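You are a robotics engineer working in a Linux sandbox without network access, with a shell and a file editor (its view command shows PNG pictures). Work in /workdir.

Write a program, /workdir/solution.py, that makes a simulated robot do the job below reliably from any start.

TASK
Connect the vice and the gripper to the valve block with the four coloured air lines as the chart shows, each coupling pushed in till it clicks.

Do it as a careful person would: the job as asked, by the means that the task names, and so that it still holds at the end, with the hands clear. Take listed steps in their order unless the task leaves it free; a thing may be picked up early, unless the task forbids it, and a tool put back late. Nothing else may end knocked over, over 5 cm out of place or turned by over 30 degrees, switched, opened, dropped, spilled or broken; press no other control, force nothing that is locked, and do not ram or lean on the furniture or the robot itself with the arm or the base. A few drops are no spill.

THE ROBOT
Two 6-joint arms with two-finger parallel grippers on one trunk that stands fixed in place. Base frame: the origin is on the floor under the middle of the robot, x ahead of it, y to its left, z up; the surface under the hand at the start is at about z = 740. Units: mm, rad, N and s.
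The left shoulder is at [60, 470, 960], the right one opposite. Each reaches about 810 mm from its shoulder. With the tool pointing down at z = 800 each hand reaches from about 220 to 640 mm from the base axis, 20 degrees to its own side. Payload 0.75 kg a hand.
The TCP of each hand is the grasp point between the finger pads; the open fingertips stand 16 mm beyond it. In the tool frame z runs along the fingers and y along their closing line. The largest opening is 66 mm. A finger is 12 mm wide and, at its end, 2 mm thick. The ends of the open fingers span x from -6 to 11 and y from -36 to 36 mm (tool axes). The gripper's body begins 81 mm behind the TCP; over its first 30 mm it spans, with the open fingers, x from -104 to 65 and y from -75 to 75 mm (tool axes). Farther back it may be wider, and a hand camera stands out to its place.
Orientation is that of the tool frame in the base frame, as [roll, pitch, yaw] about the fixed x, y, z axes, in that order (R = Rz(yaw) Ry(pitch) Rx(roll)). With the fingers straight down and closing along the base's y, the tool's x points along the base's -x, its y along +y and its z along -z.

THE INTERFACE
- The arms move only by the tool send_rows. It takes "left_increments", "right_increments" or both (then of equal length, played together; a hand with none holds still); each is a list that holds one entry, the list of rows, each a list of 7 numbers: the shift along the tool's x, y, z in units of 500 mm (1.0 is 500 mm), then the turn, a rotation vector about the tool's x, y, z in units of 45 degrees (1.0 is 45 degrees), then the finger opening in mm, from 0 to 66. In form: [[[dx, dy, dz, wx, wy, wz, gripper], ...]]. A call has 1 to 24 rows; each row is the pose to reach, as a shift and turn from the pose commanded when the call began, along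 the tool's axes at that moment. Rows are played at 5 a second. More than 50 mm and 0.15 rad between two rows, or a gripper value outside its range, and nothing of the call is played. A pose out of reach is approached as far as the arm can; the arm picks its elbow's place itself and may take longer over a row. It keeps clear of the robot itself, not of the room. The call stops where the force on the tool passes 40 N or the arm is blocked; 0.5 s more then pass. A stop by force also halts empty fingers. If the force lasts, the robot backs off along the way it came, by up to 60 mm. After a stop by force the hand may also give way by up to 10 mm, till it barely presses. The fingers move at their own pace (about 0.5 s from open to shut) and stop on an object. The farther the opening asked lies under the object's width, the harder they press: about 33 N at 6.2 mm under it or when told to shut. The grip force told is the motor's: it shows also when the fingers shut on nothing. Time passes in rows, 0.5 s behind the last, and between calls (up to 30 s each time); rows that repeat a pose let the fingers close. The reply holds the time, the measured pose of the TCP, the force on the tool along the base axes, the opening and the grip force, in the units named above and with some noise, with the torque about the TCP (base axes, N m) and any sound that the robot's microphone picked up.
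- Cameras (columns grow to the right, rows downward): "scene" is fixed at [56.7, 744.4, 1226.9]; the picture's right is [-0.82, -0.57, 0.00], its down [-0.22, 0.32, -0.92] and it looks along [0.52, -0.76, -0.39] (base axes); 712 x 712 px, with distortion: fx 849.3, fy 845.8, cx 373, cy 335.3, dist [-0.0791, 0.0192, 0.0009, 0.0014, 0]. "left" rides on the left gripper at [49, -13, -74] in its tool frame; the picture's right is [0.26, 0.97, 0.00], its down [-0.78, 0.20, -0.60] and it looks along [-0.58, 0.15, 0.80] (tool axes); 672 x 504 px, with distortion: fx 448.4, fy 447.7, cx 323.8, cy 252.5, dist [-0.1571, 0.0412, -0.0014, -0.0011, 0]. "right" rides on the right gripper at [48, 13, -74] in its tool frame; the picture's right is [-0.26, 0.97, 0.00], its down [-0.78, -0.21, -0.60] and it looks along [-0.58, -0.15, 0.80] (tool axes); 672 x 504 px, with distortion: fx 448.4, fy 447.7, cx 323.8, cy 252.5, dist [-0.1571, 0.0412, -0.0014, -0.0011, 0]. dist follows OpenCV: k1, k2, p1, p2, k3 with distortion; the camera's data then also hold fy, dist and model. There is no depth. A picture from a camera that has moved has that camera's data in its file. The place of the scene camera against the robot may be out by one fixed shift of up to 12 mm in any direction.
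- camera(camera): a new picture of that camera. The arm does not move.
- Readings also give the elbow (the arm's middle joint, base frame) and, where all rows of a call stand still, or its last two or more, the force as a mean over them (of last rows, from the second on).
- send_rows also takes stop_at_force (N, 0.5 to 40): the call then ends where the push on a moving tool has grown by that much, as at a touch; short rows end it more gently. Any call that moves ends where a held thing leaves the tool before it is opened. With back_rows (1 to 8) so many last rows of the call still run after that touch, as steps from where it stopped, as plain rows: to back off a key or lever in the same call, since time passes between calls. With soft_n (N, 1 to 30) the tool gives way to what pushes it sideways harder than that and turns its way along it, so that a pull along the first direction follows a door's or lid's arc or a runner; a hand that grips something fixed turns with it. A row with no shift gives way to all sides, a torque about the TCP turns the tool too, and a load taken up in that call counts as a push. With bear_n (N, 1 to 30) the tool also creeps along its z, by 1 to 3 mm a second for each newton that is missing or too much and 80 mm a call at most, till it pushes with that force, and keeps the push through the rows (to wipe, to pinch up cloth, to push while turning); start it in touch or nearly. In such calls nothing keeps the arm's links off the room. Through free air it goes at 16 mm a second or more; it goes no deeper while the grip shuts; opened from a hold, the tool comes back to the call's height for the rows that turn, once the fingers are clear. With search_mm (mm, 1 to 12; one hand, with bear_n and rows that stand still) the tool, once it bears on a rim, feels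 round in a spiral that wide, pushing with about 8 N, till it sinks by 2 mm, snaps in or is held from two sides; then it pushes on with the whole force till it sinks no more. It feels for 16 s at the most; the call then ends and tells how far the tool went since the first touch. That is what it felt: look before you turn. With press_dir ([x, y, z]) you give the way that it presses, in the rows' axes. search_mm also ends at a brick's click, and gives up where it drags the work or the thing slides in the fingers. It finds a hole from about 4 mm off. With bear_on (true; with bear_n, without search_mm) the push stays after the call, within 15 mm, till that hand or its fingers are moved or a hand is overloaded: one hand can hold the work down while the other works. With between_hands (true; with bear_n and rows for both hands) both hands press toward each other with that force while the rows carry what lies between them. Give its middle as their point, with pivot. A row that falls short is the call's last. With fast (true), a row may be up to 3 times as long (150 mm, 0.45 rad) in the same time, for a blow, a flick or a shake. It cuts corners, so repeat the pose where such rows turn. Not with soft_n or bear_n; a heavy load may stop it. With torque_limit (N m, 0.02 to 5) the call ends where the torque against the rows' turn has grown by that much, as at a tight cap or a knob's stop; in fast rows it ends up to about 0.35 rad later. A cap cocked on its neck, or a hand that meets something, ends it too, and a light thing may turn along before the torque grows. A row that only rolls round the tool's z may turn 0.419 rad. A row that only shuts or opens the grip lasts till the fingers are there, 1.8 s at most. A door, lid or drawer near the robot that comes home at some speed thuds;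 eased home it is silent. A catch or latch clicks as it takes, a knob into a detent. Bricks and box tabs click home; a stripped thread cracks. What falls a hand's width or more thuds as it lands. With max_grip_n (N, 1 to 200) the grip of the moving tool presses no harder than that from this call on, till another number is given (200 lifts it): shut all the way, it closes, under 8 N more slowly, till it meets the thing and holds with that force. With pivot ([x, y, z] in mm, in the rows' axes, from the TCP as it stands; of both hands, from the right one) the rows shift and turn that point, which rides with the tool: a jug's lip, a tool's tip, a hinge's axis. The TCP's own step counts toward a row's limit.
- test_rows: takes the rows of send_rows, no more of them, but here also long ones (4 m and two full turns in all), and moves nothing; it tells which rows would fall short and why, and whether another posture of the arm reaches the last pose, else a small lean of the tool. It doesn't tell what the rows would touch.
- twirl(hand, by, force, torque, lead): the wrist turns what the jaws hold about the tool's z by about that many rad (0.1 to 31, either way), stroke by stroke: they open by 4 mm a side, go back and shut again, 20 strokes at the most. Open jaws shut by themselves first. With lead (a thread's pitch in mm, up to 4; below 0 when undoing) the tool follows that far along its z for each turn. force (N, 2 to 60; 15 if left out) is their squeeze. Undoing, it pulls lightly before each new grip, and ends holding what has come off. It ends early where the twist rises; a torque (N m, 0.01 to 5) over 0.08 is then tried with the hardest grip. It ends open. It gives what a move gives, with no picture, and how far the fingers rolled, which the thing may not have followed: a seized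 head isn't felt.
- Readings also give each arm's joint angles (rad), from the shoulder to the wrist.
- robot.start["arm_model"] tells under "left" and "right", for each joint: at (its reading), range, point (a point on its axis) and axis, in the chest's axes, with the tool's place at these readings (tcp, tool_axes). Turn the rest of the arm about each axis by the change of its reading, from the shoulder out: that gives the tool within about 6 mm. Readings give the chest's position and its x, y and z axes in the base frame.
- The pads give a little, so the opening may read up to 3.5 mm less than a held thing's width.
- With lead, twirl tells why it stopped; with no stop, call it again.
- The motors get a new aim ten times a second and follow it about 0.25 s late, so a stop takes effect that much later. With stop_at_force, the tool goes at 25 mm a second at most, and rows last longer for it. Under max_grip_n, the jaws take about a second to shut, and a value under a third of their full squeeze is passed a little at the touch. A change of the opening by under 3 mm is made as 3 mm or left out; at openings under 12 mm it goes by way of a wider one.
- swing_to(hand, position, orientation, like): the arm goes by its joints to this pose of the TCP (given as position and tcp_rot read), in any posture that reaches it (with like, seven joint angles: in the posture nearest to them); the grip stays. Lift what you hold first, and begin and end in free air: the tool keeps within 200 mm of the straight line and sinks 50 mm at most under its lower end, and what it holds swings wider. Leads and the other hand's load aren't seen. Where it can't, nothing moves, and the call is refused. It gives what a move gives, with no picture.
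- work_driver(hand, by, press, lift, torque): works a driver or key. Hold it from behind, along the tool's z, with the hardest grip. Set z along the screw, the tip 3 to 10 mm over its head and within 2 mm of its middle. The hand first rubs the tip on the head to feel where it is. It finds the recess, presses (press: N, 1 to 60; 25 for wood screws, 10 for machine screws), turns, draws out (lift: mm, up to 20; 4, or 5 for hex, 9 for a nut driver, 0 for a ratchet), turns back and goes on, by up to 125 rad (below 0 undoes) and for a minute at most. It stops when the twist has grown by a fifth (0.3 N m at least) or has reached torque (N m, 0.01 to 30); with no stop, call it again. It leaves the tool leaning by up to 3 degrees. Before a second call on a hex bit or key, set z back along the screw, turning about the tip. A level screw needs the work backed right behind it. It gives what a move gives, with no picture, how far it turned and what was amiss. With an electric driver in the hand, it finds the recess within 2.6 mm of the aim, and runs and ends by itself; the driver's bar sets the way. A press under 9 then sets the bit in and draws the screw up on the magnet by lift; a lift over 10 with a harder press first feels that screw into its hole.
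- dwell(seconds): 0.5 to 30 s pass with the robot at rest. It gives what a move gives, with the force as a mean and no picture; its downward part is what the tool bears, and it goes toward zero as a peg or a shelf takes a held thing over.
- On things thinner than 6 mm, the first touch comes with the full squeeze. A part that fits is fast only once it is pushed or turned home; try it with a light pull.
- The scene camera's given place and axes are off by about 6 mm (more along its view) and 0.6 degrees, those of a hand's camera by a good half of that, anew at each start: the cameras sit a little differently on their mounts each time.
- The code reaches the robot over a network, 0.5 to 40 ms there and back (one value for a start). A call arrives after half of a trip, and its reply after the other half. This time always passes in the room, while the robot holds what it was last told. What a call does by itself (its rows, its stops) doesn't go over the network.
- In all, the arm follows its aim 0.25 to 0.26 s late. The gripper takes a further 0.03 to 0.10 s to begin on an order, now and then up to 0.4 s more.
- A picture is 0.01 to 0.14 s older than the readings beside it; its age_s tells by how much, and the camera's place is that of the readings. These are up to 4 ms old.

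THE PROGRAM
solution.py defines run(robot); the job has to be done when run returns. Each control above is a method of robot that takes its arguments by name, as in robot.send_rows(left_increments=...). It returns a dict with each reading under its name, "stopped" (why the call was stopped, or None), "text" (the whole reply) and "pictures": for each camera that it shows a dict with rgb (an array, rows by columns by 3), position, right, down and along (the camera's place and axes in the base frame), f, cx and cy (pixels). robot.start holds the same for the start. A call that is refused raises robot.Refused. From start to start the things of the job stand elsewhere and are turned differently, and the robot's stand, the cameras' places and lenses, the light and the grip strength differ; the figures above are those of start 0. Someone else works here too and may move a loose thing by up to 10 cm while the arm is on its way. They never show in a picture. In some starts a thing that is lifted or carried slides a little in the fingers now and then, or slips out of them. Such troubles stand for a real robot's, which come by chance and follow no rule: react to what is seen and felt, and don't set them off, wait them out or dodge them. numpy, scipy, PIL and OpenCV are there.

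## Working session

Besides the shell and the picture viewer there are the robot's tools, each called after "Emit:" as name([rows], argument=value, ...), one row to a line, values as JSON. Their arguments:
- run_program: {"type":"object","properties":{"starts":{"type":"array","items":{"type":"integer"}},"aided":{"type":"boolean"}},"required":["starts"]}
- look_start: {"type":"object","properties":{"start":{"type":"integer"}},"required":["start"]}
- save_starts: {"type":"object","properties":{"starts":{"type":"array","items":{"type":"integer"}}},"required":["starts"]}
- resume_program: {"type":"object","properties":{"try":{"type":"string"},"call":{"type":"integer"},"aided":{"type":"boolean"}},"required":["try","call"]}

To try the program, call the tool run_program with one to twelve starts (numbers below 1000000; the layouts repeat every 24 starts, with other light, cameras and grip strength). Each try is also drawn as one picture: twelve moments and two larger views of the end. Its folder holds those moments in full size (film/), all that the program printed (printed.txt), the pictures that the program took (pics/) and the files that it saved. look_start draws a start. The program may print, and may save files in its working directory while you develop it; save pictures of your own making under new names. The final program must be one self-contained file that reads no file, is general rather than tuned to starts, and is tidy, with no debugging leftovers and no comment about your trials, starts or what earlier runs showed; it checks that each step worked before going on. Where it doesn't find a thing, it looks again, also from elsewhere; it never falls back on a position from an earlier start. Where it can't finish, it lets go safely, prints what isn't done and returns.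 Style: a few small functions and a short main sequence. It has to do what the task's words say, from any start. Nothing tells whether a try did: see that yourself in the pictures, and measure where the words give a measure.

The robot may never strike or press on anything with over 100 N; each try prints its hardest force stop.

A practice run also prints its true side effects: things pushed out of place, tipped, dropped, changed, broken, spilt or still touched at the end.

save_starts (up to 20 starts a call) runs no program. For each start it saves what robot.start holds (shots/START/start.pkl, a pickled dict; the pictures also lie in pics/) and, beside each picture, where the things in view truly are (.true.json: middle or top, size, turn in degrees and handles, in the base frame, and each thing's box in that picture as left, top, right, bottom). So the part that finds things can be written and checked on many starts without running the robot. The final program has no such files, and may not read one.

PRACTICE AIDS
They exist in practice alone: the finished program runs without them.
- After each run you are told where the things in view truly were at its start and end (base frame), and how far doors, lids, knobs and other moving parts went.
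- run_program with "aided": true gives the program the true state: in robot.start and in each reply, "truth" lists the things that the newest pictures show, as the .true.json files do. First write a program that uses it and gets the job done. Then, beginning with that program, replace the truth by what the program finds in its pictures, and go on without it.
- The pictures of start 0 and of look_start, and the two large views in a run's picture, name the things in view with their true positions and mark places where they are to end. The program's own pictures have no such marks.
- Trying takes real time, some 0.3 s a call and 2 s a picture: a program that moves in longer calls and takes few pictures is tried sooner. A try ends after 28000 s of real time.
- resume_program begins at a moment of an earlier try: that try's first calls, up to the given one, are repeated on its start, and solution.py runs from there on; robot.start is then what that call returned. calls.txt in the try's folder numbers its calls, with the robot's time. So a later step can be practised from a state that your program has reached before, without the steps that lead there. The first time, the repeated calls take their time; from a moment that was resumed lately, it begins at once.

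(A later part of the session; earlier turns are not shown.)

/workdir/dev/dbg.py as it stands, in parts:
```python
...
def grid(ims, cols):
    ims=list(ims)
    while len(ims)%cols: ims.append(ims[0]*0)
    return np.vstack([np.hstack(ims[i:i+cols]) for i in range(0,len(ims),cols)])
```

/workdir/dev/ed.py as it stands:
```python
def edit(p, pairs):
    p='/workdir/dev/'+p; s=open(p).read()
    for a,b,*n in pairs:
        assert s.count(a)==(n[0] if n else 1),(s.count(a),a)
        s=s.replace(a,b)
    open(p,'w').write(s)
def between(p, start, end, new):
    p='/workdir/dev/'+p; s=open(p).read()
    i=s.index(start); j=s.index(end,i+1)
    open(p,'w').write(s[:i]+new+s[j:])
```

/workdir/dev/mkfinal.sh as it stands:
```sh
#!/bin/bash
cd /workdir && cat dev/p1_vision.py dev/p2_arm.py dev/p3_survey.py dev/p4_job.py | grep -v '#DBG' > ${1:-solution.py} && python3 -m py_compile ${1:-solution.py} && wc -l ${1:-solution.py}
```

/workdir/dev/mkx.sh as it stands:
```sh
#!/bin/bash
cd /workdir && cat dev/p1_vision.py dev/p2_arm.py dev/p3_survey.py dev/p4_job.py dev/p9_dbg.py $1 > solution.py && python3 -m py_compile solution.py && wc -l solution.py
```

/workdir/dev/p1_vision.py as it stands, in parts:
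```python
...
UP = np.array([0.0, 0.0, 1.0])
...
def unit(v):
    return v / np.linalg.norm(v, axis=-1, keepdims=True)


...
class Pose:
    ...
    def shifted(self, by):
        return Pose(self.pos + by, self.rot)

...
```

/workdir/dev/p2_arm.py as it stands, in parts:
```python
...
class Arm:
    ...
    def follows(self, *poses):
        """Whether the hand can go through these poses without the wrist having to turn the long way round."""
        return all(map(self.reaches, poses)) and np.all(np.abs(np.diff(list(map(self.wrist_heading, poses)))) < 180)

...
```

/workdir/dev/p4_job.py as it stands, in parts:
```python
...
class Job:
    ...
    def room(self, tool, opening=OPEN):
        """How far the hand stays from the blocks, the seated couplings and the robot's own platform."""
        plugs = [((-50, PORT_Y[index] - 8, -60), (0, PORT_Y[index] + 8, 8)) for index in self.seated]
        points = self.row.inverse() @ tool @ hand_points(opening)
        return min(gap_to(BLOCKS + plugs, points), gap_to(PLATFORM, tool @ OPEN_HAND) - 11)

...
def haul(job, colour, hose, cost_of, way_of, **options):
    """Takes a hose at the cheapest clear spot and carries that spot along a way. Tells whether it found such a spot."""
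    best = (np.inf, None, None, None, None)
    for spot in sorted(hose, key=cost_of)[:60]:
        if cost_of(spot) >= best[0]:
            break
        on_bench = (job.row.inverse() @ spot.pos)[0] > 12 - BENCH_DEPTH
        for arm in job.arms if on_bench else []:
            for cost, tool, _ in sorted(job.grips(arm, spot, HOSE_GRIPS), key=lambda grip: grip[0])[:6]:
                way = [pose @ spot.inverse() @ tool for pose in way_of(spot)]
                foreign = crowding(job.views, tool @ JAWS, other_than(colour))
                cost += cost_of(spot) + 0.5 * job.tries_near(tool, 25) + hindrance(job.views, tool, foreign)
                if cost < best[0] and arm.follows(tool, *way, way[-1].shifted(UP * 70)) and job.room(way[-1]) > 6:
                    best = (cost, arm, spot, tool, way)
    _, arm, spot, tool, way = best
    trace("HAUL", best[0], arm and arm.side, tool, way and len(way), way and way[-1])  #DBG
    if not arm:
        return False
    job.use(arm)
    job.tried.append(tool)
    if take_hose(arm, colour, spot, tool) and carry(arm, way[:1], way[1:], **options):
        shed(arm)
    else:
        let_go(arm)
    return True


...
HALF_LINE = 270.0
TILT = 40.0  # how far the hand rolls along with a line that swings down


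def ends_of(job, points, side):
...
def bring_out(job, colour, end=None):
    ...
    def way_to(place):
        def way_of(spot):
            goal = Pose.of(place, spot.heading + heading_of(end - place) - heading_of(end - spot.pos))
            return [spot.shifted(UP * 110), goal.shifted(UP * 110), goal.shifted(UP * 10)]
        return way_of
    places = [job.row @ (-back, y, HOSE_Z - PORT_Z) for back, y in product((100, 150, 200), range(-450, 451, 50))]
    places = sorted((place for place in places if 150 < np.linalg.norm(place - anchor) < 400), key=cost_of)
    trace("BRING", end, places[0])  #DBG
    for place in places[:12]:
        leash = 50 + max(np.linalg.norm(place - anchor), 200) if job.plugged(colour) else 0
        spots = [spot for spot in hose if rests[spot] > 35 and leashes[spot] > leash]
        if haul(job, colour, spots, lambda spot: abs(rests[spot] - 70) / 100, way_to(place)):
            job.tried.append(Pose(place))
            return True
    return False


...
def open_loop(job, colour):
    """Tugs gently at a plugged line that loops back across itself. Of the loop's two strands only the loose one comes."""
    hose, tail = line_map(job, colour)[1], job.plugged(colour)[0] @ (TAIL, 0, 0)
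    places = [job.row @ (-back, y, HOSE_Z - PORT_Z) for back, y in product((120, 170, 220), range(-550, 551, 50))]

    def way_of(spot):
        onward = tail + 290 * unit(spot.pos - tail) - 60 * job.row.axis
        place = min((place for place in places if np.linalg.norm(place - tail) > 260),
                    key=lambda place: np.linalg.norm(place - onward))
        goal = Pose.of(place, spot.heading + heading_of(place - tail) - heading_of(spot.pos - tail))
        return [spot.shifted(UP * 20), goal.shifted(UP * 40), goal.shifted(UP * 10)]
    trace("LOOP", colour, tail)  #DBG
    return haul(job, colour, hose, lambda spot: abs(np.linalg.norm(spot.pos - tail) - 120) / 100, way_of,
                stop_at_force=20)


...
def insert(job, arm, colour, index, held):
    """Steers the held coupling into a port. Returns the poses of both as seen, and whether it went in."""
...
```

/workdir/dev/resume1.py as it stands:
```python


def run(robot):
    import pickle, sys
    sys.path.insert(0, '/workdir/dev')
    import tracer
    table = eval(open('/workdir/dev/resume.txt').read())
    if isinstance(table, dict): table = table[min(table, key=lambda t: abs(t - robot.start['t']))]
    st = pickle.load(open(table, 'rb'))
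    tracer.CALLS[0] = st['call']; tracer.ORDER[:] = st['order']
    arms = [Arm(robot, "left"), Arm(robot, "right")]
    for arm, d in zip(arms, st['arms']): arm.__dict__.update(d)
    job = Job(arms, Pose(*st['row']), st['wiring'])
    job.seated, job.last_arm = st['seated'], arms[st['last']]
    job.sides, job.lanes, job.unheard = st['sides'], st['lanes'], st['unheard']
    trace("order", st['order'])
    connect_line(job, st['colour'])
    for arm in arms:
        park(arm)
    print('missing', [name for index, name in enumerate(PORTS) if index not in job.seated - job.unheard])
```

Emit:
run_program(starts=[288,289,290,293,297,300,301,302,303,310,325,327])

```text
start 288: the program ran to its end; ended at 1208 s after 720 calls; force stops 1, the hardest at 44 N; side effects: none; picture: runs/058_start288/film.png
truly, at the start (base frame, mm): blue air line middle [469.0, 235.0, 744.0]; blue coupling middle [417.0, 100.0, 747.0], turned 53.0 degrees; blue coupling middle [465.0, 90.0, 747.0], turned 92.0 degrees; yellow air line middle [363.0, -189.0, 744.0]; yellow coupling middle [312.0, -61.0, 747.0], turned 19.0 degrees; yellow coupling middle [356.0, -39.0, 747.0], turned 98.0 degrees; red air line middle [424.0, -206.0, 746.0]; red coupling middle [467.0, -72.0, 747.0], turned 161.0 degrees; red coupling middle [489.0, -79.0, 747.0], turned 154.0 degrees; green air line middle [409.0, 307.0, 744.0]; green coupling middle [325.0, 190.0, 747.0], turned 82.0 degrees; green coupling middle [368.0, 169.0, 747.0], turned 51.0 degrees
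truly, at the end (base frame, mm): blue air line middle [403.0, 56.0, 763.0]; blue coupling middle [533.0, -60.0, 782.0], turned -90.0 degrees; blue coupling middle [533.0, 176.0, 782.0], turned 91.0 degrees; yellow air line middle [404.0, 103.0, 762.0]; yellow coupling middle [533.0, 224.0, 782.0], turned -86.0 degrees; yellow coupling middle [533.0, -19.0, 782.0], turned -87.0 degrees; red air line middle [404.0, -104.0, 768.0]; red coupling middle [533.0, 20.0, 782.0], turned -89.0 degrees; red coupling middle [533.0, -224.0, 782.0], turned -89.0 degrees; green air line middle [404.0, -62.0, 763.0]; green coupling middle [533.0, -176.0, 782.0], turned -92.0 degrees; green coupling middle [533.0, 60.0, 782.0], turned 91.0 degrees
All eight couplings clicked home.

start 289: the program ran to its end; ended at 1136 s after 710 calls; force stops 0; side effects: none; picture: runs/058_start289/film.png
truly, at the start (base frame, mm): blue air line middle [466.0, 274.0, 744.0]; blue coupling middle [399.0, 146.0, 747.0], turned 46.0 degrees; blue coupling middle [445.0, 131.0, 747.0], turned 85.0 degrees; yellow air line middle [291.0, -245.0, 744.0]; yellow coupling middle [306.0, -101.0, 747.0], turned -10.0 degrees; yellow coupling middle [352.0, -114.0, 747.0], turned 11.0 degrees; red air line middle [499.0, -247.0, 744.0]; red coupling middle [449.0, -113.0, 747.0], turned 107.0 degrees; red coupling middle [496.0, -104.0, 747.0], turned 104.0 degrees; green air line middle [271.0, 114.0, 742.0]; green coupling middle [326.0, -19.0, 747.0], turned -136.0 degrees; green coupling middle [367.0, 7.0, 747.0], turned -155.0 degrees
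truly, at the end (base frame, mm): blue air line middle [403.0, 58.0, 764.0]; blue coupling middle [533.0, -60.0, 782.0], turned 94.0 degrees; blue coupling middle [533.0, 176.0, 782.0], turned 92.0 degrees; yellow air line middle [404.0, 102.0, 764.0]; yellow coupling middle [533.0, 224.0, 782.0], turned 77.0 degrees; yellow coupling middle [533.0, -20.0, 782.0], turned 89.0 degrees; red air line middle [405.0, -100.0, 766.0]; red coupling middle [533.0, 20.0, 782.0], turned 88.0 degrees; red coupling middle [533.0, -224.0, 782.0], turned 89.0 degrees; green air line middle [404.0, -57.0, 763.0]; green coupling middle [533.0, -176.0, 782.0], turned -90.0 degrees; green coupling middle [533.0, 60.0, 782.0], turned 88.0 degrees
All eight couplings clicked home.

start 290: the program ran to its end; ended at 1027 s after 640 calls; force stops 0; side effects: none; picture: runs/058_start290/film.png
truly, at the start (base frame, mm): blue air line middle [350.0, 301.0, 744.0]; blue coupling middle [401.0, 166.0, 747.0], turned -30.0 degrees; blue coupling middle [443.0, 190.0, 747.0], turned 150.0 degrees; yellow air line middle [322.0, -242.0, 744.0]; yellow coupling middle [270.0, -107.0, 747.0], turned 51.0 degrees; yellow coupling middle [318.0, -98.0, 747.0], turned 125.0 degrees; red air line middle [462.0, -189.0, 744.0]; red coupling middle [404.0, -60.0, 747.0], turned 107.0 degrees; red coupling middle [449.0, -44.0, 747.0], turned 115.0 degrees; green air line middle [393.0, 215.0, 750.0]; green coupling middle [344.0, 81.0, 747.0], turned 20.0 degrees; green coupling middle [392.0, 76.0, 747.0], turned -30.0 degrees
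truly, at the end (base frame, mm): blue air line middle [353.0, 105.0, 766.0]; blue coupling middle [483.0, -10.0, 782.0], turned 91.0 degrees; blue coupling middle [483.0, 226.0, 782.0], turned 90.0 degrees; yellow air line middle [354.0, 152.0, 765.0]; yellow coupling middle [483.0, 274.0, 782.0], turned -88.0 degrees; yellow coupling middle [483.0, 30.0, 782.0], turned 89.0 degrees; red air line middle [355.0, -47.0, 767.0]; red coupling middle [483.0, 70.0, 782.0], turned -90.0 degrees; red coupling middle [483.0, -174.0, 782.0], turned -76.0 degrees; green air line middle [354.0, 1.0, 763.0]; green coupling middle [483.0, -126.0, 782.0], turned -95.0 degrees; green coupling middle [483.0, 110.0, 782.0], turned 92.0 degrees
All eight couplings clicked home.

start 293: the program ran to its end; ended at 1218 s after 746 calls; force stops 0; side effects: none; picture: runs/058_start293/film.png
truly, at the start (base frame, mm): blue air line middle [523.0, 277.0, 744.0]; blue coupling middle [424.0, 173.0, 747.0], turned 46.0 degrees; blue coupling middle [463.0, 145.0, 747.0], turned 45.0 degrees; yellow air line middle [422.0, -314.0, 744.0]; yellow coupling middle [384.0, -175.0, 747.0], turned 42.0 degrees; yellow coupling middle [431.0, -170.0, 747.0], turned 118.0 degrees; red air line middle [407.0, -174.0, 746.0]; red coupling middle [397.0, -33.0, 747.0], turned 38.0 degrees; red coupling middle [445.0, -36.0, 747.0], turned 99.0 degrees; green air line middle [305.0, 253.0, 744.0]; green coupling middle [306.0, 110.0, 747.0], turned 125.0 degrees; green coupling middle [353.0, 118.0, 747.0], turned 88.0 degrees
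truly, at the end (base frame, mm): blue air line middle [403.0, 55.0, 764.0]; blue coupling middle [533.0, -60.0, 782.0], turned -93.0 degrees; blue coupling middle [533.0, 176.0, 782.0], turned 92.0 degrees; yellow air line middle [404.0, 103.0, 764.0]; yellow coupling middle [533.0, 224.0, 782.0], turned -88.0 degrees; yellow coupling middle [533.0, -20.0, 782.0], turned 90.0 degrees; red air line middle [404.0, -99.0, 766.0]; red coupling middle [533.0, 20.0, 782.0], turned 105.0 degrees; red coupling middle [533.0, -224.0, 782.0], turned 89.0 degrees; green air line middle [404.0, -58.0, 762.0]; green coupling middle [533.0, -176.0, 782.0], turned -91.0 degrees; green coupling middle [533.0, 60.0, 782.0], turned -91.0 degrees
All eight couplings clicked home.

start 297: the program ran to its end; ended at 1148 s after 709 calls; force stops 0; side effects: none; picture: runs/058_start297/film.png
truly, at the start (base frame, mm): blue air line middle [456.0, 257.0, 744.0]; blue coupling middle [417.0, 118.0, 747.0], turned 58.0 degrees; blue coupling middle [465.0, 113.0, 747.0], turned 97.0 degrees; yellow air line middle [315.0, -254.0, 744.0]; yellow coupling middle [321.0, -110.0, 747.0], turned 121.0 degrees; red air line middle [387.0, -132.0, 744.0]; red coupling middle [377.0, 12.0, 747.0], turned 90.0 degrees; red coupling middle [425.0, 7.0, 747.0], turned 88.0 degrees; green air line middle [323.0, 288.0, 744.0]; green coupling middle [303.0, 146.0, 747.0], turned 59.0 degrees
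truly, at the end (base frame, mm): blue air line middle [354.0, 57.0, 764.0]; blue coupling middle [483.0, -60.0, 782.0], turned 88.0 degrees; blue coupling middle [483.0, 176.0, 782.0], turned 94.0 degrees; yellow air line middle [354.0, 102.0, 763.0]; yellow coupling middle [483.0, 224.0, 782.0], turned -89.0 degrees; yellow coupling middle [483.0, -20.0, 782.0], turned 86.0 degrees; red air line middle [355.0, -100.0, 765.0]; red coupling middle [483.0, 20.0, 782.0], turned 89.0 degrees; red coupling middle [483.0, -224.0, 782.0], turned 90.0 degrees; green air line middle [354.0, -57.0, 762.0]; green coupling middle [483.0, -176.0, 782.0], turned -92.0 degrees; green coupling middle [483.0, 60.0, 782.0], turned 93.0 degrees
All eight couplings clicked home.

start 300: the program ran to its end; ended at 1167 s after 744 calls; force stops 0; side effects: none; picture: runs/058_start300/film.png
truly, at the start (base frame, mm): blue air line middle [408.0, 224.0, 744.0]; blue coupling middle [364.0, 88.0, 747.0], turned 69.0 degrees; blue coupling middle [411.0, 78.0, 747.0], turned 71.0 degrees; yellow air line middle [226.0, -259.0, 745.0]; yellow coupling middle [196.0, -122.0, 749.0], turned -73.0 degrees; yellow coupling middle [232.0, -118.0, 747.0], turned -12.0 degrees; red air line middle [339.0, -137.0, 744.0]; red coupling middle [330.0, 5.0, 747.0], turned 129.0 degrees; red coupling middle [378.0, 4.0, 747.0], turned 65.0 degrees; green air line middle [249.0, 293.0, 744.0]; green coupling middle [240.0, 150.0, 747.0], turned 114.0 degrees; green coupling middle [288.0, 155.0, 747.0], turned 83.0 degrees
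truly, at the end (base frame, mm): blue air line middle [305.0, 98.0, 766.0]; blue coupling middle [433.0, -10.0, 782.0], turned -117.0 degrees; blue coupling middle [433.0, 226.0, 782.0], turned 92.0 degrees; yellow air line middle [322.0, 151.0, 767.0]; yellow coupling middle [433.0, 274.0, 782.0], turned -107.0 degrees; yellow coupling middle [433.0, 30.0, 782.0], turned -94.0 degrees; red air line middle [305.0, -51.0, 767.0]; red coupling middle [433.0, 70.0, 782.0], turned -92.0 degrees; red coupling middle [433.0, -174.0, 782.0], turned 81.0 degrees; green air line middle [304.0, -9.0, 761.0]; green coupling middle [433.0, -126.0, 782.0], turned -91.0 degrees; green coupling middle [433.0, 110.0, 782.0], turned 90.0 degrees
All eight couplings clicked home.

start 301: the program ran to its end; ended at 982 s after 620 calls; force stops 0; side effects: none; picture: runs/058_start301/film.png
truly, at the start (base frame, mm): blue air line middle [417.0, 303.0, 744.0]; blue coupling middle [335.0, 186.0, 747.0], turned 52.0 degrees; blue coupling middle [377.0, 163.0, 747.0], turned 55.0 degrees; yellow air line middle [314.0, -56.0, 745.0]; yellow coupling middle [316.0, 89.0, 747.0], turned -5.0 degrees; yellow coupling middle [364.0, 80.0, 747.0], turned 5.0 degrees; red air line middle [344.0, -131.0, 744.0]; red coupling middle [333.0, 13.0, 747.0], turned 109.0 degrees; red coupling middle [381.0, 8.0, 747.0], turned 80.0 degrees; green air line middle [237.0, 367.0, 744.0]; green coupling middle [240.0, 223.0, 747.0], turned 119.0 degrees; green coupling middle [287.0, 232.0, 747.0], turned 88.0 degrees
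truly, at the end (base frame, mm): blue air line middle [304.0, 103.0, 767.0]; blue coupling middle [433.0, -10.0, 782.0], turned -90.0 degrees; blue coupling middle [433.0, 226.0, 782.0], turned 91.0 degrees; yellow air line middle [304.0, 152.0, 764.0]; yellow coupling middle [433.0, 274.0, 782.0], turned -88.0 degrees; yellow coupling middle [433.0, 30.0, 782.0], turned 67.0 degrees; red air line middle [322.0, -61.0, 776.0]; red coupling middle [433.0, 70.0, 782.0], turned 91.0 degrees; red coupling middle [433.0, -174.0, 782.0], turned 89.0 degrees; green air line middle [304.0, -8.0, 762.0]; green coupling middle [433.0, -126.0, 782.0], turned 13.0 degrees; green coupling middle [433.0, 110.0, 782.0], turned 93.0 degrees
All eight couplings clicked home.

start 302: the program ran to its end; ended at 1094 s after 684 calls; force stops 0; side effects: none; picture: runs/058_start302/film.png
truly, at the start (base frame, mm): blue air line middle [343.0, 232.0, 744.0]; blue coupling middle [306.0, 92.0, 747.0], turned 56.0 degrees; blue coupling middle [354.0, 88.0, 747.0], turned 98.0 degrees; yellow air line middle [236.0, -282.0, 744.0]; yellow coupling middle [204.0, -142.0, 747.0], turned 43.0 degrees; yellow coupling middle [252.0, -139.0, 747.0], turned 117.0 degrees; red air line middle [328.0, -236.0, 744.0]; red coupling middle [360.0, -96.0, 747.0], turned 73.0 degrees; red coupling middle [405.0, -114.0, 747.0], turned 71.0 degrees; green air line middle [270.0, 136.0, 744.0]; green coupling middle [215.0, 8.0, 747.0], turned 60.0 degrees; green coupling middle [259.0, -10.0, 747.0], turned 68.0 degrees
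truly, at the end (base frame, mm): blue air line middle [303.0, 9.0, 765.0]; blue coupling middle [433.0, -110.0, 782.0], turned -89.0 degrees; blue coupling middle [433.0, 126.0, 782.0], turned -90.0 degrees; yellow air line middle [304.0, 51.0, 763.0]; yellow coupling middle [433.0, 174.0, 782.0], turned -90.0 degrees; yellow coupling middle [433.0, -70.0, 782.0], turned 88.0 degrees; red air line middle [305.0, -153.0, 767.0]; red coupling middle [433.0, -30.0, 782.0], turned -90.0 degrees; red coupling middle [433.0, -274.0, 782.0], turned 89.0 degrees; green air line middle [305.0, -113.0, 761.0]; green coupling middle [433.0, -226.0, 782.0], turned -86.0 degrees; green coupling middle [433.0, 10.0, 782.0], turned -93.0 degrees
All eight couplings clicked home.

start 303: the program ran to its end; ended at 1229 s after 743 calls; force stops 1, the hardest at 43 N; side effects: none; picture: runs/058_start303/film.png
truly, at the start (base frame, mm): blue air line middle [487.0, 197.0, 745.0]; blue coupling middle [423.0, 73.0, 747.0], turned 10.0 degrees; blue coupling middle [467.0, 52.0, 747.0], turned 73.0 degrees; yellow air line middle [293.0, -218.0, 744.0]; yellow coupling middle [302.0, -74.0, 747.0], turned 6.0 degrees; yellow coupling middle [349.0, -85.0, 747.0], turned 52.0 degrees; red air line middle [508.0, -248.0, 744.0]; red coupling middle [429.0, -130.0, 747.0], turned 115.0 degrees; red coupling middle [471.0, -107.0, 747.0], turned 126.0 degrees; green air line middle [424.0, 111.0, 744.0]; green coupling middle [401.0, -31.0, 747.0], turned 108.0 degrees; green coupling middle [449.0, -30.0, 747.0], turned 77.0 degrees
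truly, at the end (base frame, mm): blue air line middle [404.0, 67.0, 766.0]; blue coupling middle [533.0, -60.0, 782.0], turned -91.0 degrees; blue coupling middle [533.0, 176.0, 782.0], turned -91.0 degrees; yellow air line middle [405.0, 90.0, 762.0]; yellow coupling middle [533.0, 224.0, 782.0], turned -88.0 degrees; yellow coupling middle [533.0, -20.0, 782.0], turned 87.0 degrees; red air line middle [404.0, -99.0, 771.0]; red coupling middle [533.0, 20.0, 782.0], turned -89.0 degrees; red coupling middle [533.0, -224.0, 782.0], turned 90.0 degrees; green air line middle [405.0, -72.0, 763.0]; green coupling middle [533.0, -176.0, 782.0], turned -99.0 degrees; green coupling middle [533.0, 60.0, 782.0], turned 92.0 degrees
All eight couplings clicked home.

start 310: the program ran to its end; ended at 956 s after 602 calls; force stops 0; side effects: none; picture: runs/058_start310/film.png
truly, at the start (base frame, mm): blue air line middle [369.0, 150.0, 748.0]; blue coupling middle [428.0, 17.0, 748.0], turned -60.0 degrees; blue coupling middle [461.0, 41.0, 748.0], turned -59.0 degrees; yellow air line middle [271.0, -293.0, 744.0]; yellow coupling middle [302.0, -152.0, 747.0], turned 111.0 degrees; red air line middle [420.0, -235.0, 744.0]; red coupling middle [421.0, -92.0, 747.0], turned 86.0 degrees; red coupling middle [468.0, -100.0, 747.0], turned 83.0 degrees; green air line middle [360.0, 99.0, 745.0]; green coupling middle [284.0, -24.0, 747.0], turned -17.0 degrees; green coupling middle [329.0, -41.0, 747.0], turned -15.0 degrees
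truly, at the end (base frame, mm): blue air line middle [357.0, -36.0, 767.0]; blue coupling middle [483.0, -160.0, 782.0], turned 91.0 degrees; blue coupling middle [483.0, 76.0, 782.0], turned 90.0 degrees; yellow air line middle [354.0, -7.0, 765.0]; yellow coupling middle [483.0, 124.0, 782.0], turned -89.0 degrees; yellow coupling middle [483.0, -120.0, 782.0], turned 88.0 degrees; red air line middle [354.0, -200.0, 768.0]; red coupling middle [483.0, -80.0, 782.0], turned 90.0 degrees; red coupling middle [483.0, -324.0, 782.0], turned -90.0 degrees; green air line middle [354.0, -158.0, 761.0]; green coupling middle [483.0, -276.0, 782.0], turned -92.0 degrees; green coupling middle [483.0, -40.0, 782.0], turned -97.0 degrees
All eight couplings clicked home.

start 325: the program ran to its end; ended at 966 s after 609 calls; force stops 0; side effects: none; picture: runs/058_start325/film.png
truly, at the start (base frame, mm): blue air line middle [417.0, 303.0, 744.0]; blue coupling middle [335.0, 186.0, 747.0], turned 52.0 degrees; blue coupling middle [377.0, 163.0, 747.0], turned 55.0 degrees; yellow air line middle [314.0, -56.0, 745.0]; yellow coupling middle [316.0, 89.0, 747.0], turned -5.0 degrees; yellow coupling middle [364.0, 80.0, 747.0], turned 5.0 degrees; red air line middle [344.0, -131.0, 744.0]; red coupling middle [333.0, 13.0, 747.0], turned 109.0 degrees; red coupling middle [381.0, 8.0, 747.0], turned 80.0 degrees; green air line middle [237.0, 367.0, 744.0]; green coupling middle [240.0, 223.0, 747.0], turned 119.0 degrees; green coupling middle [287.0, 232.0, 747.0], turned 88.0 degrees; air line chart middle [723.0, -14.0, 873.0], turned -107.0 degrees
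truly, at the end (base frame, mm): blue air line middle [304.0, 103.0, 764.0]; blue coupling middle [433.0, -10.0, 782.0], turned 50.0 degrees; blue coupling middle [433.0, 226.0, 782.0], turned 91.0 degrees; yellow air line middle [304.0, 151.0, 764.0]; yellow coupling middle [433.0, 274.0, 782.0], turned -89.0 degrees; yellow coupling middle [433.0, 30.0, 782.0], turned 73.0 degrees; red air line middle [305.0, -45.0, 764.0]; red coupling middle [433.0, 70.0, 782.0], turned -90.0 degrees; red coupling middle [433.0, -174.0, 782.0], turned 94.0 degrees; green air line middle [304.0, -7.0, 761.0]; green coupling middle [433.0, -126.0, 782.0], turned -90.0 degrees; green coupling middle [433.0, 110.0, 782.0], turned 92.0 degrees
All eight couplings clicked home.

start 327: the program ran to its end; ended at 1468 s after 873 calls; force stops 1, the hardest at 40 N; side effects: none; picture: runs/058_start327/film.png
truly, at the start (base frame, mm): blue air line middle [487.0, 197.0, 745.0]; blue coupling middle [423.0, 73.0, 747.0], turned 10.0 degrees; blue coupling middle [467.0, 52.0, 747.0], turned 73.0 degrees; yellow air line middle [293.0, -218.0, 744.0]; yellow coupling middle [302.0, -74.0, 747.0], turned 6.0 degrees; yellow coupling middle [349.0, -85.0, 747.0], turned 52.0 degrees; red air line middle [508.0, -248.0, 744.0]; red coupling middle [429.0, -130.0, 747.0], turned 115.0 degrees; red coupling middle [471.0, -107.0, 747.0], turned 126.0 degrees; green air line middle [424.0, 111.0, 744.0]; green coupling middle [401.0, -31.0, 747.0], turned 108.0 degrees; green coupling middle [449.0, -30.0, 747.0], turned 77.0 degrees
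truly, at the end (base frame, mm): blue air line middle [405.0, 63.0, 769.0]; blue coupling middle [533.0, -60.0, 781.0], turned -94.0 degrees; blue coupling middle [533.0, 176.0, 782.0], turned -91.0 degrees; yellow air line middle [405.0, 96.0, 765.0]; yellow coupling middle [533.0, 224.0, 782.0], turned -87.0 degrees; yellow coupling middle [533.0, -20.0, 782.0], turned -90.0 degrees; red air line middle [405.0, -100.0, 768.0]; red coupling middle [533.0, 20.0, 782.0], turned -89.0 degrees; red coupling middle [533.0, -224.0, 782.0], turned 90.0 degrees; green air line middle [404.0, -65.0, 764.0]; green coupling middle [533.0, -176.0, 782.0], turned -91.0 degrees; green coupling middle [533.0, 60.0, 782.0], turned 91.0 degrees
All eight couplings clicked home.
```

```bash
cd /workdir; mkdir -p dev/bak58; cp dev/p*.py dev/bak58/; python3 dev/an.py '058_*' | sed 's/\( H(inf,N)\)\{2,\}/ Hinf*/g' | grep -vE "f\.* \*\. OK$|^@[0-9]+ p[0-9]+$" | grep -vE "None c0[.0-9]* w1[3-6] put[0-9.]*$" | cut -c1-260; for r in 288 303 327; do echo == $r; grep -B3 -A2 "passed its limit" runs/058_start$r/log.txt | cut -c1-190; done
```

```text
===== 058_start288
@37 p15 ygbr as-b H(0.07,l) w5 as-rx H(1.33,r) w4 as-gx H(0.35,l) w5
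@230 p54 l green 362,302,-80>gO/None c1.14! w8 put0.84
@343 p77 l blue 470,220,32>vC/0 c2.17 w13 put0.29 FAIL
@449 p101 r red 472,-306,100>B/None c0.0 w15 put0.66 FAIL
@511 p114 r red 479,-170,-26>gC/0 c2.75 B Hinf* H(4.25,r) w5 [F] fast
@554 p123 r red 468,-191,-30>gC/0 c2.45 w13 f.... R10.. *. OK
@596 p129 kO w15.... kC w15.... kA w15.... kB w15.... kC w13.... kD w15.... kO w15.... kC w13....
===== 058_start289
@37 p15 ygbr as-b H(0.02,l) w5 as-r H(0.03,r) w5 in-g H(-2.17,l) w5 in-y H(-3.4,r) w5 as-g H(0.01,l) w5
@457 p103 r blue 416,-72,-48>D/0 c0.0 w15 [slip] fast
@545 p123 r red 491,-227,-40>gC/0 c0.08 w15 f... R8... *. OK
@586 p129 kO w15.... kC w13.... kA w15.... kB w14.... kC w15.... kD w15.... kO w15.... kC w14....
===== 058_start290
@37 p15 ygrb as-r H(0.0,r) w5 as-bx H(0.12,l) w5 as-g H(0.01,l) w5
@458 p103 l blue 451,272,44>vC/0 c1.2! w4 put0.33
@517 p114 kO w15.... kC w14.... kA w14.... kB w15.... kC w14.... kD w15.... kO w15.... kC w15....
===== 058_start293
@46 p18 ygbr as-b H(0.12,l) w5 as-rx H(0.1,r) w4 in-g H(-3.45,l) w5 as-g H(0.1,l) w5
@424 p96 l blue 500,202,40>vC/0 c1.14! w8 put0.31
@508 p112 l red 416,105,22>B/-12 c1.1! w6 put0.56
@565 p122 r red 414,-160,-40>gC/0 c1.34! w6 put0.31
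@622 p131 kO w15.... kC w15.... kA w14.... kB w15.... kC w15.... kD w15.... kO w15.... kC w13....
===== 058_start297
@37 p15 ygbr as-b H(0.02,l) w5 as-r H(0.0,r) w5 as-g H(0.16,l) w5
@354 p83 l blue 426,216,30>vC/0 c3.04 B H(2.12,l) w4
@399 p93 l blue 194,144,-126>vC/0 c1.79! w5 put0.43
@421 p95 r blue 389,62,-36>D/0 c1.38! w4 put0.29
@585 p127 kO w15.... kC w15.... kA w15.... kB w13.... kC w14.... kD w15.... kO w16.... kC w15....
===== 058_start300
@40 p16 ygrb as-r H(0.0,r) w5 as-b H(0.0,l) w5 as-g H(0.32,l) w5 as-y H(0.23,r) w5
@178 p43 l yellow 296,-18,-40>C/0 c0.44 [ach, approached as far as the arm can: row 11 (row 11: the arm would meet the robot's body; short by 9.0 mm and 0.0 rad)] [ch, approached as far as the arm can: row 1 (row 1: the arm would meet the robot's body; short b
@192 p47 l yellow 336,135,12>vO/0 c0.0 w15 f.... R7 *. OK
@388 p87 r red 405,-207,-16>gC/0 c0.0 w15 f.... R9... *. OK
@498 p109 l blue 400,269,30>vC/0 c4.2! B H(0.37,l) w0
@537 p119 l blue 400,266,40>vC/0 c1.48! w5 put0.32
@566 p124 l blue 310,308,60>vC/0 c0.0 w15 put0.46 FAIL
@621 p134 kO w15.... kC w13.... kA w13.... kB w15.... kC w15.... kD w15.... kO w15.... kC w15....
===== 058_start301
@37 p15 ygrb as-rx H(0.0,r) w5 as-b H(0.12,l) w5 as-g H(0.32,l) w5 [slip] fast
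@138 p34 l yellow 320,93,80>vO/0 c0.0 w15 f.... R8 *. OK
@437 p99 l blue 409,254,36>vC/0 c1.14! w8 put0.3
@456 p101 l blue 327,214,50>vC/0 c0.0 w15 f... R7 R14 *. OK
@497 p107 kO w15.... kC w15.... kA w16.... kB w15.... kC w16.... kD w14.... kO w15.... kC w15....
===== 058_start302
@37 p15 gybr as-b H(0.02,l) w5 as-r H(0.09,r) w5 as-y H(0.24,r) w5
@128 p34 l green 220,9,-110>gO/None c1.15 [ach, approached as far as the arm can: row 10 (row 10: the arm would meet the robot's body; short by 4.0 mm and 0.0 rad)] w15 [slip] fast
@144 p37 l green 218,9,-110>gO/None c1.42 [ch, approached as far as the arm can: row 11 (row 11: the arm would meet the robot's body; short by 10.0 mm and 0.0 rad)] w15 put0.48
@208 p50 r green 354,-174,-48>gO/0 c0.0 w15 f.... R7 *. OK
@277 p63 r yellow 230,-167,-70>C/0 c1.21! w6 put0.31
@470 p103 r red 378,-331,90>B/0 c1.41! w5 put0.55
@489 p105 r red 408,-275,-10>gC/0 c0.0 w15 f.... R8... *. OK
@560 p117 kO w13.... kC w13.... kA w15.... kB w13.... kC w15.... kD w13.... kO w15.... kC w15....
===== 058_start303
@40 p16 ygbr as-bx H(0.0,l) w5 as-r H(0.12,r) w5 as-g H(0.02,l) w5 in-y H(-3.33,r) w5
@471 p106 r red 430,-298,100>B/None c0.0 w15 put0.42 FAIL
@526 p117 r red 458,-169,-26>gC/0 c3.32 B H(4.11,r) w5 [F] fast
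@565 p125 r red 447,-190,-40>gC/0 c1.24! w7 put0.31
@619 p133 kO w16.... kC w15.... kA w14.... kB w16.... kC w15.... kD w14.... kO w16.... kC w15....
===== 058_start310
@35 p14 gbyr as-bx H(0.14,l) w5 as-r H(0.03,r) w5 as-y H(0.24,r) w5
@437 p98 r red 448,-338,-40>gC/0 c0.2 w15 f.... R8... *. OK
@478 p104 kO w15.... kC w15.... kA w15.... kB w14.... kC w14.... kD w14.... kO w15.... kC w14....
===== 058_start325
@37 p15 ygrb as-rx H(0.0,r) w5 as-b H(0.12,l) w5 as-g H(0.32,l) w5
@136 p34 l yellow 321,90,80>vO/0 c0.0 w15 f... R7 *. OK
@218 p50 l green 240,329,-92>gO/None c1.06 w15 put0.79
@436 p96 l blue 409,257,36>vC/0 c1.14! w8 put0.32
@486 p104 kO w15.... kC w15.... kA w15.... kB w15.... kC w15.... kD w15.... kO w15.... kC w15....
===== 058_start327
@37 p15 ygbr as-bx H(0.01,l) w5 as-r H(0.12,r) w5 as-g H(0.02,l) w5 in-y H(-3.41,r) w5
@216 p49 l yellow 440,0,-50>C/-24 c0.0 w15 put0.2 FAIL
@394 p87 l blue 479,224,28>vC/0 c4.13 B H(0.82,l) w5
@471 p104 l blue 510,234,26>vC/0 c4.52! B H(4.81,l) w5 fast
@510 p112 l blue 462,207,40>vC/0 c3.68 B H(1.58,l) w5
@600 p132 r red 442,-290,100>B/None c0.0 w15 put0.42 FAIL
@657 p143 r red 470,-174,-22>gC/0 c2.64 B H(5.35,r) w5 [F] fast
@695 p151 r red 454,-179,-30>gC/0 c2.34! w7 put0.19
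@749 p159 kO w15.... kC w13.... kA w15.... kB w15.... kC w13.... kD w13.... kO w15.... kC w15....
== 288
    mv r t=964.2 [351. -93. 761.] [-35. -11.  18.] err [-0.7 -0.8 -0. ] 0.3 F[-4.7 -7.7  1.4] w12.9
gripped 5.2 33.4 0
    mv r t=967.9 [348. -96. 867.] [-34. -12.  18.] err [  4.7  -6.7 -13.3] 1.5 F[ 4.5  1.4 -7.4] w5.2
EV 551 stopped in row 9 (right hand): the force on the tool passed its limit at 44 N (the readings are from after the stop); the commanded pose is now the measured one
    mv r t=970.2 [ 340. -249.  767.] [ 23. -12.  18.] err [  8.7  78.9 112. ] 19.8 F[ 5.5  8.1 -5.8] w5.2
FAST [ 5.5  8.1 -5.8] 5.2
== 303
    mv r t=954.1 [ 363. -113.  760.] [-39.  12.  18.] err [-0.3  0.4 -0.4] 0.2 F[-2.7 -4.2  6.3] w12.9
gripped 5.0 32.5 0
    mv r t=957.8 [ 363. -114.  867.] [-39.  12.  18.] err [ 5.7 -8.7 -7.1] 1.3 F[ 3.5  0.5 -8.8] w5.0
EV 562 stopped in row 9 (right hand): the force on the tool passed its limit at 43 N (the readings are from after the stop); the commanded pose is now the measured one
    mv r t=960.5 [ 344. -306.  767.] [40. 12. 18.] err [ 21.  117.1 108.8] 42.8 F[ 7.1  7.7 -7.2] w5.0
FAST [ 7.1  7.7 -7.2] 5.0
== 327
    mv r t=1203.1 [ 403. -142.  759.] [-31.   0.  18.] err [ 0.  -0.2 -0.6] 0.1 F[-0.5  0.5 -2.2] w28.0
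gripped 5.0 32.7 0
    mv r t=1206.8 [ 405. -142.  865.] [-31.   0.  18.] err [  6.1 -11.8 -11.4] 1.6 F[  7.5   1.5 -10.9] w5.2
EV 692 stopped in row 7 (right hand): the force on the tool passed its limit at 40 N (the readings are from after the stop); the commanded pose is now the measured one
    mv r t=1208.8 [ 343. -301.  765.] [42.  0. 18.] err [57.  85.2 96.8] 44.1 F[ 7.1  1.6 -9.1] w5.3
FAST [ 7.1  1.6 -9.1] 5.3
```

```bash
cd /workdir/dev; python3 - <<'E'
import sys
sys.path.insert(0,'/workdir/dev')
from ed import *
edit('p4_job.py', [
('''            return [spot.shifted(UP * 110), goal.shifted(UP * 110), goal.shifted(UP * 10)]
''','''            unhooked = spot.shifted(70 * unit(spot.pos - end))
            return [spot.shifted(UP * 20), unhooked.shifted(UP * 40), unhooked.shifted(UP * 110),
                    goal.shifted(UP * 110), goal.shifted(UP * 10)]
'''),
('''abs(rests[spot] - 70) / 100, way_to(place)):''','''abs(rests[spot] - 70) / 100, way_to(place), stop_at_force=GENTLE):'''),
('''    return haul(job, colour, hose, lambda spot: abs(np.linalg.norm(spot.pos - tail) - 120) / 100, way_of,
                stop_at_force=20)
''','''    return haul(job, colour, hose, lambda spot: abs(np.linalg.norm(spot.pos - tail) - 120) / 100, way_of,
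                stop_at_force=GENTLE)
'''),
('''    """Tugs gently at a plugged line that loops back across itself. Of the loop's two strands only the loose one comes."""''',
 '''    """Tugs gently at a plugged line that loops back across itself: of its two strands only the loose one comes."""'''),
('''TILT = 40.0  # how far the hand rolls along with a line that swings down
''','''TILT = 40.0  # how far the hand rolls along with a line that swings down
GENTLE = 20.0  # a pull that leaves a plugged coupling in its port
'''),
('''                if cost < best[0] and arm.follows(tool, *way, way[-1].shifted(UP * 70)) and job.room(way[-1]) > 6:
                    best = (cost, arm, spot, tool, way)
''','''                if cost < best[0] and arm.follows(tool, *way, way[-1].shifted(UP * 70)) and min(map(job.room, way)) > 6:
                    best = (cost, arm, spot, tool, way)
'''),
])
E
for f in 058_start288:511 058_start303:526 058_start327:657; do r=${f%:*}; c=${f#*:}; grep -E "^ *$c[ :]" /workdir/runs/$r/calls.txt | cut -c1-120; done; awk 'length>120 && !/#DBG/ {print FILENAME": "FNR}' p[1-4]*.py
```

```text
511 898.0 s send_rows
526 891.8 s send_rows
657 1143.7 s send_rows
```

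```bash
cd /workdir/dev; echo "{898.0: '/workdir/runs/058_start288/state/511.pkl', 891.8: '/workdir/runs/058_start303/state/526.pkl', 1143.7: '/workdir/runs/058_start327/state/657.pkl'}" > resume.txt; ./mkx.sh dev/resume1.py
```

```text
1635 solution.py
```

Emit:
resume_program(try="058_start288", call=511)

```text
start 288: the program ran to its end; ended at 964 s after 40 calls; force stops 0; side effects: none; picture: runs/059_start288/film.png
truly, at the start (base frame, mm): blue air line middle [469.0, 235.0, 744.0]; blue coupling middle [417.0, 100.0, 747.0], turned 53.0 degrees; blue coupling middle [465.0, 90.0, 747.0], turned 92.0 degrees; yellow air line middle [363.0, -189.0, 744.0]; yellow coupling middle [312.0, -61.0, 747.0], turned 19.0 degrees; yellow coupling middle [356.0, -39.0, 747.0], turned 98.0 degrees; red air line middle [424.0, -206.0, 746.0]; red coupling middle [467.0, -72.0, 747.0], turned 161.0 degrees; red coupling middle [489.0, -79.0, 747.0], turned 154.0 degrees; green air line middle [409.0, 307.0, 744.0]; green coupling middle [325.0, 190.0, 747.0], turned 82.0 degrees; green coupling middle [368.0, 169.0, 747.0], turned 51.0 degrees
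truly, at the end (base frame, mm): blue air line middle [403.0, 55.0, 763.0]; blue coupling middle [533.0, -60.0, 782.0], turned -109.0 degrees; blue coupling middle [533.0, 176.0, 782.0], turned 88.0 degrees; yellow air line middle [404.0, 102.0, 761.0]; yellow coupling middle [532.0, 224.0, 782.0], turned -72.0 degrees; yellow coupling middle [533.0, -19.0, 782.0], turned -90.0 degrees; red air line middle [405.0, -90.0, 765.0]; red coupling middle [533.0, 20.0, 782.0], turned -84.0 degrees; red coupling middle [533.0, -223.0, 782.0], turned 88.0 degrees; green air line middle [405.0, -73.0, 762.0]; green coupling middle [533.0, -176.0, 781.0], turned -129.0 degrees; green coupling middle [532.0, 59.0, 782.0], turned -158.0 degrees
missing []
```

Emit:
resume_program(try="058_start327", call=657)

```text
start 327: the program ran to its end; ended at 1432 s after 158 calls; force stops 0; side effects: none; picture: runs/060_start327/film.png
truly, at the start (base frame, mm): blue air line middle [487.0, 197.0, 745.0]; blue coupling middle [423.0, 73.0, 747.0], turned 10.0 degrees; blue coupling middle [467.0, 52.0, 747.0], turned 73.0 degrees; yellow air line middle [293.0, -218.0, 744.0]; yellow coupling middle [302.0, -74.0, 747.0], turned 6.0 degrees; yellow coupling middle [349.0, -85.0, 747.0], turned 52.0 degrees; red air line middle [508.0, -248.0, 744.0]; red coupling middle [429.0, -130.0, 747.0], turned 115.0 degrees; red coupling middle [471.0, -107.0, 747.0], turned 126.0 degrees; green air line middle [424.0, 111.0, 744.0]; green coupling middle [401.0, -31.0, 747.0], turned 108.0 degrees; green coupling middle [449.0, -30.0, 747.0], turned 77.0 degrees
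truly, at the end (base frame, mm): blue air line middle [405.0, 68.0, 771.0]; blue coupling middle [532.0, -59.0, 782.0], turned -93.0 degrees; blue coupling middle [533.0, 176.0, 782.0], turned -90.0 degrees; yellow air line middle [404.0, 95.0, 763.0]; yellow coupling middle [530.0, 224.0, 781.0], turned -54.0 degrees; yellow coupling middle [533.0, -19.0, 782.0], turned -89.0 degrees; red air line middle [405.0, -98.0, 767.0]; red coupling middle [533.0, 20.0, 782.0], turned -87.0 degrees; red coupling middle [533.0, -224.0, 782.0], turned 147.0 degrees; green air line middle [402.0, -57.0, 761.0]; green coupling middle [530.0, -175.0, 781.0], turned -150.0 degrees; green coupling middle [533.0, 60.0, 782.0], turned 100.0 degrees
missing []
```

```bash
cd /workdir; python3 dev/an.py '0[56][90]_*' | sed 's/\( H(inf,N)\)\{2,\}/ Hinf*/g' | grep -A8 -E "059|060" | cut -c1-400; for r in 059_start288 060_start327; do echo == $r; grep -E "^(LOOP|FAST|EV|HAUL [-0-9]|BRING|gripped|PLUG|  pic [0-9]+ hose)" runs/$r/log.txt | cut -c1-180; done
```

```text
===== 059_start288
@511 p r red 481,-168,-30>gC/0 c1.54 w13 f *. OK
===== 060_start327
@657 p r red 470,-175,-28>gC/0 c3.06 B H(5.46,r) w5 [on the tool changed by as much as was asked; the commanded pose now lies on the row's line, as far along as the tool got] fast
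@693 p7 r red 462,-179,-30>gC/0 c2.9 B H(5.51,r)
@718 p14 r red 462,-180,-30>gC/0 c3.43 B H(4.37,r) w5 [on the tool changed by as much as was asked; the commanded pose now lies on the row's line, as far along as the tool got] fast
@754 p21 r red 463,-178,-30>gC/0 c3.32 w13 put0.19 FAIL
@781 p27 r red 442,-244,-52>gC/0 c0.0 w15 f. *. OK
== 059_start288
gripped 13.3 33.0 0
EV 546 heard: snap
PLUG red gripper CLOSE True
== 060_start327
BRING [ 468.9 -177.   745. ] [ 343.6 -300.4  744. ]
HAUL 5.46 right [ 374.2 -123.7  756.7] hpr[143.5  17.6 167.4] 5 [ 344.2 -303.4  766.7] hpr[-141.2   17.6  167.4]
  pic 7 hose 1.0 0.74
gripped 4.9 33.1 0
EV 690 stopped in row 8 (right hand): the force on the tool changed by as much as was asked; the commanded pose now lies on the row's line, as far along as the tool got
FAST [ 0.4 -2.8  1.8] 4.9
BRING [ 462.4 -183.8  744.4] [ 393.3 -350.6  744. ]
HAUL 5.51 right [ 431.  -155.7  756.7] hpr[ 152.4   17.6 -167.4] 5 [ 390.3 -351.4  766.7] hpr[-101.7   17.6 -167.4]
  pic 14 hose 5.0 0.03
BRING [ 463.1 -183.9  743.4] [ 344.1 -200.3  744. ]
HAUL 4.37 right [ 354.3 -106.2  756.7] hpr[ -28.    17.6 -167.4] 5 [ 346.2 -202.6  766.7] hpr[  16.5   17.6 -167.4]
  pic 21 hose 0.0 0.65
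gripped 4.9 32.5 0
EV 751 stopped in row 7 (right hand): the force on the tool changed by as much as was asked; the commanded pose now lies on the row's line, as far along as the tool got
FAST [-1.7 -3.   1.1] 4.9
gripped 13.4 32.6 0
PLUG red gripper CLOSE False
gripped 15.3 32.9 0
EV 810 heard: snap
PLUG red gripper CLOSE True
```

```bash
cd /workdir; python3 - <<'E'
import sys,cv2
sys.path.insert(0,'/workdir/dev'); import dbg
L=[('060_start327',n) for n in (1,2,7,8,9,14,21,22,23)]
ims=[]
for s,n in L:
    im=cv2.resize(cv2.imread(f'/workdir/runs/{s}/dbg/{n:03d}.jpg'),None,fx=0.7,fy=0.7,interpolation=cv2.INTER_AREA); ims.append(im)
cv2.imwrite('/workdir/v/a.png',dbg.grid(ims,3))
E
grep -B4 -A3 "as much as was asked" runs/060_start327/log.txt | cut -c1-170
```

```text
    mv r t=1197.1 [ 371. -125.  762.] [-33.  11.  18.] err [ 1.6  1.  -0.5] 0.8 F[ 2.6  5.5 -3.7] w28.0
    mv r t=1199.4 [ 373. -124.  760.] [-33.  12.  18.] err [0.1 0.8 0.1] 0.3 F[-2.6 -3.5  6.5] w13.0
gripped 4.9 33.1 0
    mv r t=1202.6 [ 374. -124.  777.] [-33.  12.  18.] err [-1.4 -1.7 -3.8] 0.6 F[-1.2 -0.3 -6.3] w4.9
EV 690 stopped in row 8 (right hand): the force on the tool changed by as much as was asked; the commanded pose now lies on the row's line, as far along as the tool got
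    mv r t=1207.0 [ 344. -303.  767.] [43. 12. 18.] err [ 23.4 177.1  41. ] 81.9 F[ 0.4 -2.8  1.8] w4.9
FAST [ 0.4 -2.8  1.8] 4.9
    mv r t=1208.8 [ 373. -124.  763.] [-33.  12.  18.] err [-2.3  2.  -3.7] 0.5 F[1.3 0.4 6.2] w4.9
--
    mv r t=1318.1 [ 355. -107.  761.] [149. -12.  18.] err [-0.3  0.6 -0.2] 0.4 F[-1.8 -1.7  8.2] w12.7
    mv r t=1319.1 [ 354. -107.  761.] [148. -12.  18.] err [-0.4 -0.5 -1.1] 0.3 F[ 3.   4.1 -3.9] w12.5
gripped 4.9 32.5 0
    mv r t=1321.8 [ 354. -106.  777.] [148. -12.  18.] err [-1.3 -1.3 -4. ] 0.9 F[ 0.5 -0.3 -5.5] w4.9
EV 751 stopped in row 7 (right hand): the force on the tool changed by as much as was asked; the commanded pose now lies on the row's line, as far along as the tool got
    mv r t=1325.7 [ 346. -203.  767.] [193. -12.  18.] err [  8.7 104.7  34. ] 50.7 F[-1.7 -3.   1.1] w4.9
FAST [-1.7 -3.   1.1] 4.9
    mv r t=1327.3 [ 354. -107.  764.] [148. -12.  18.] err [-2.4  0.5 -4.1] 0.6 F[ 1.7 -1.8  4.2] w4.9
```

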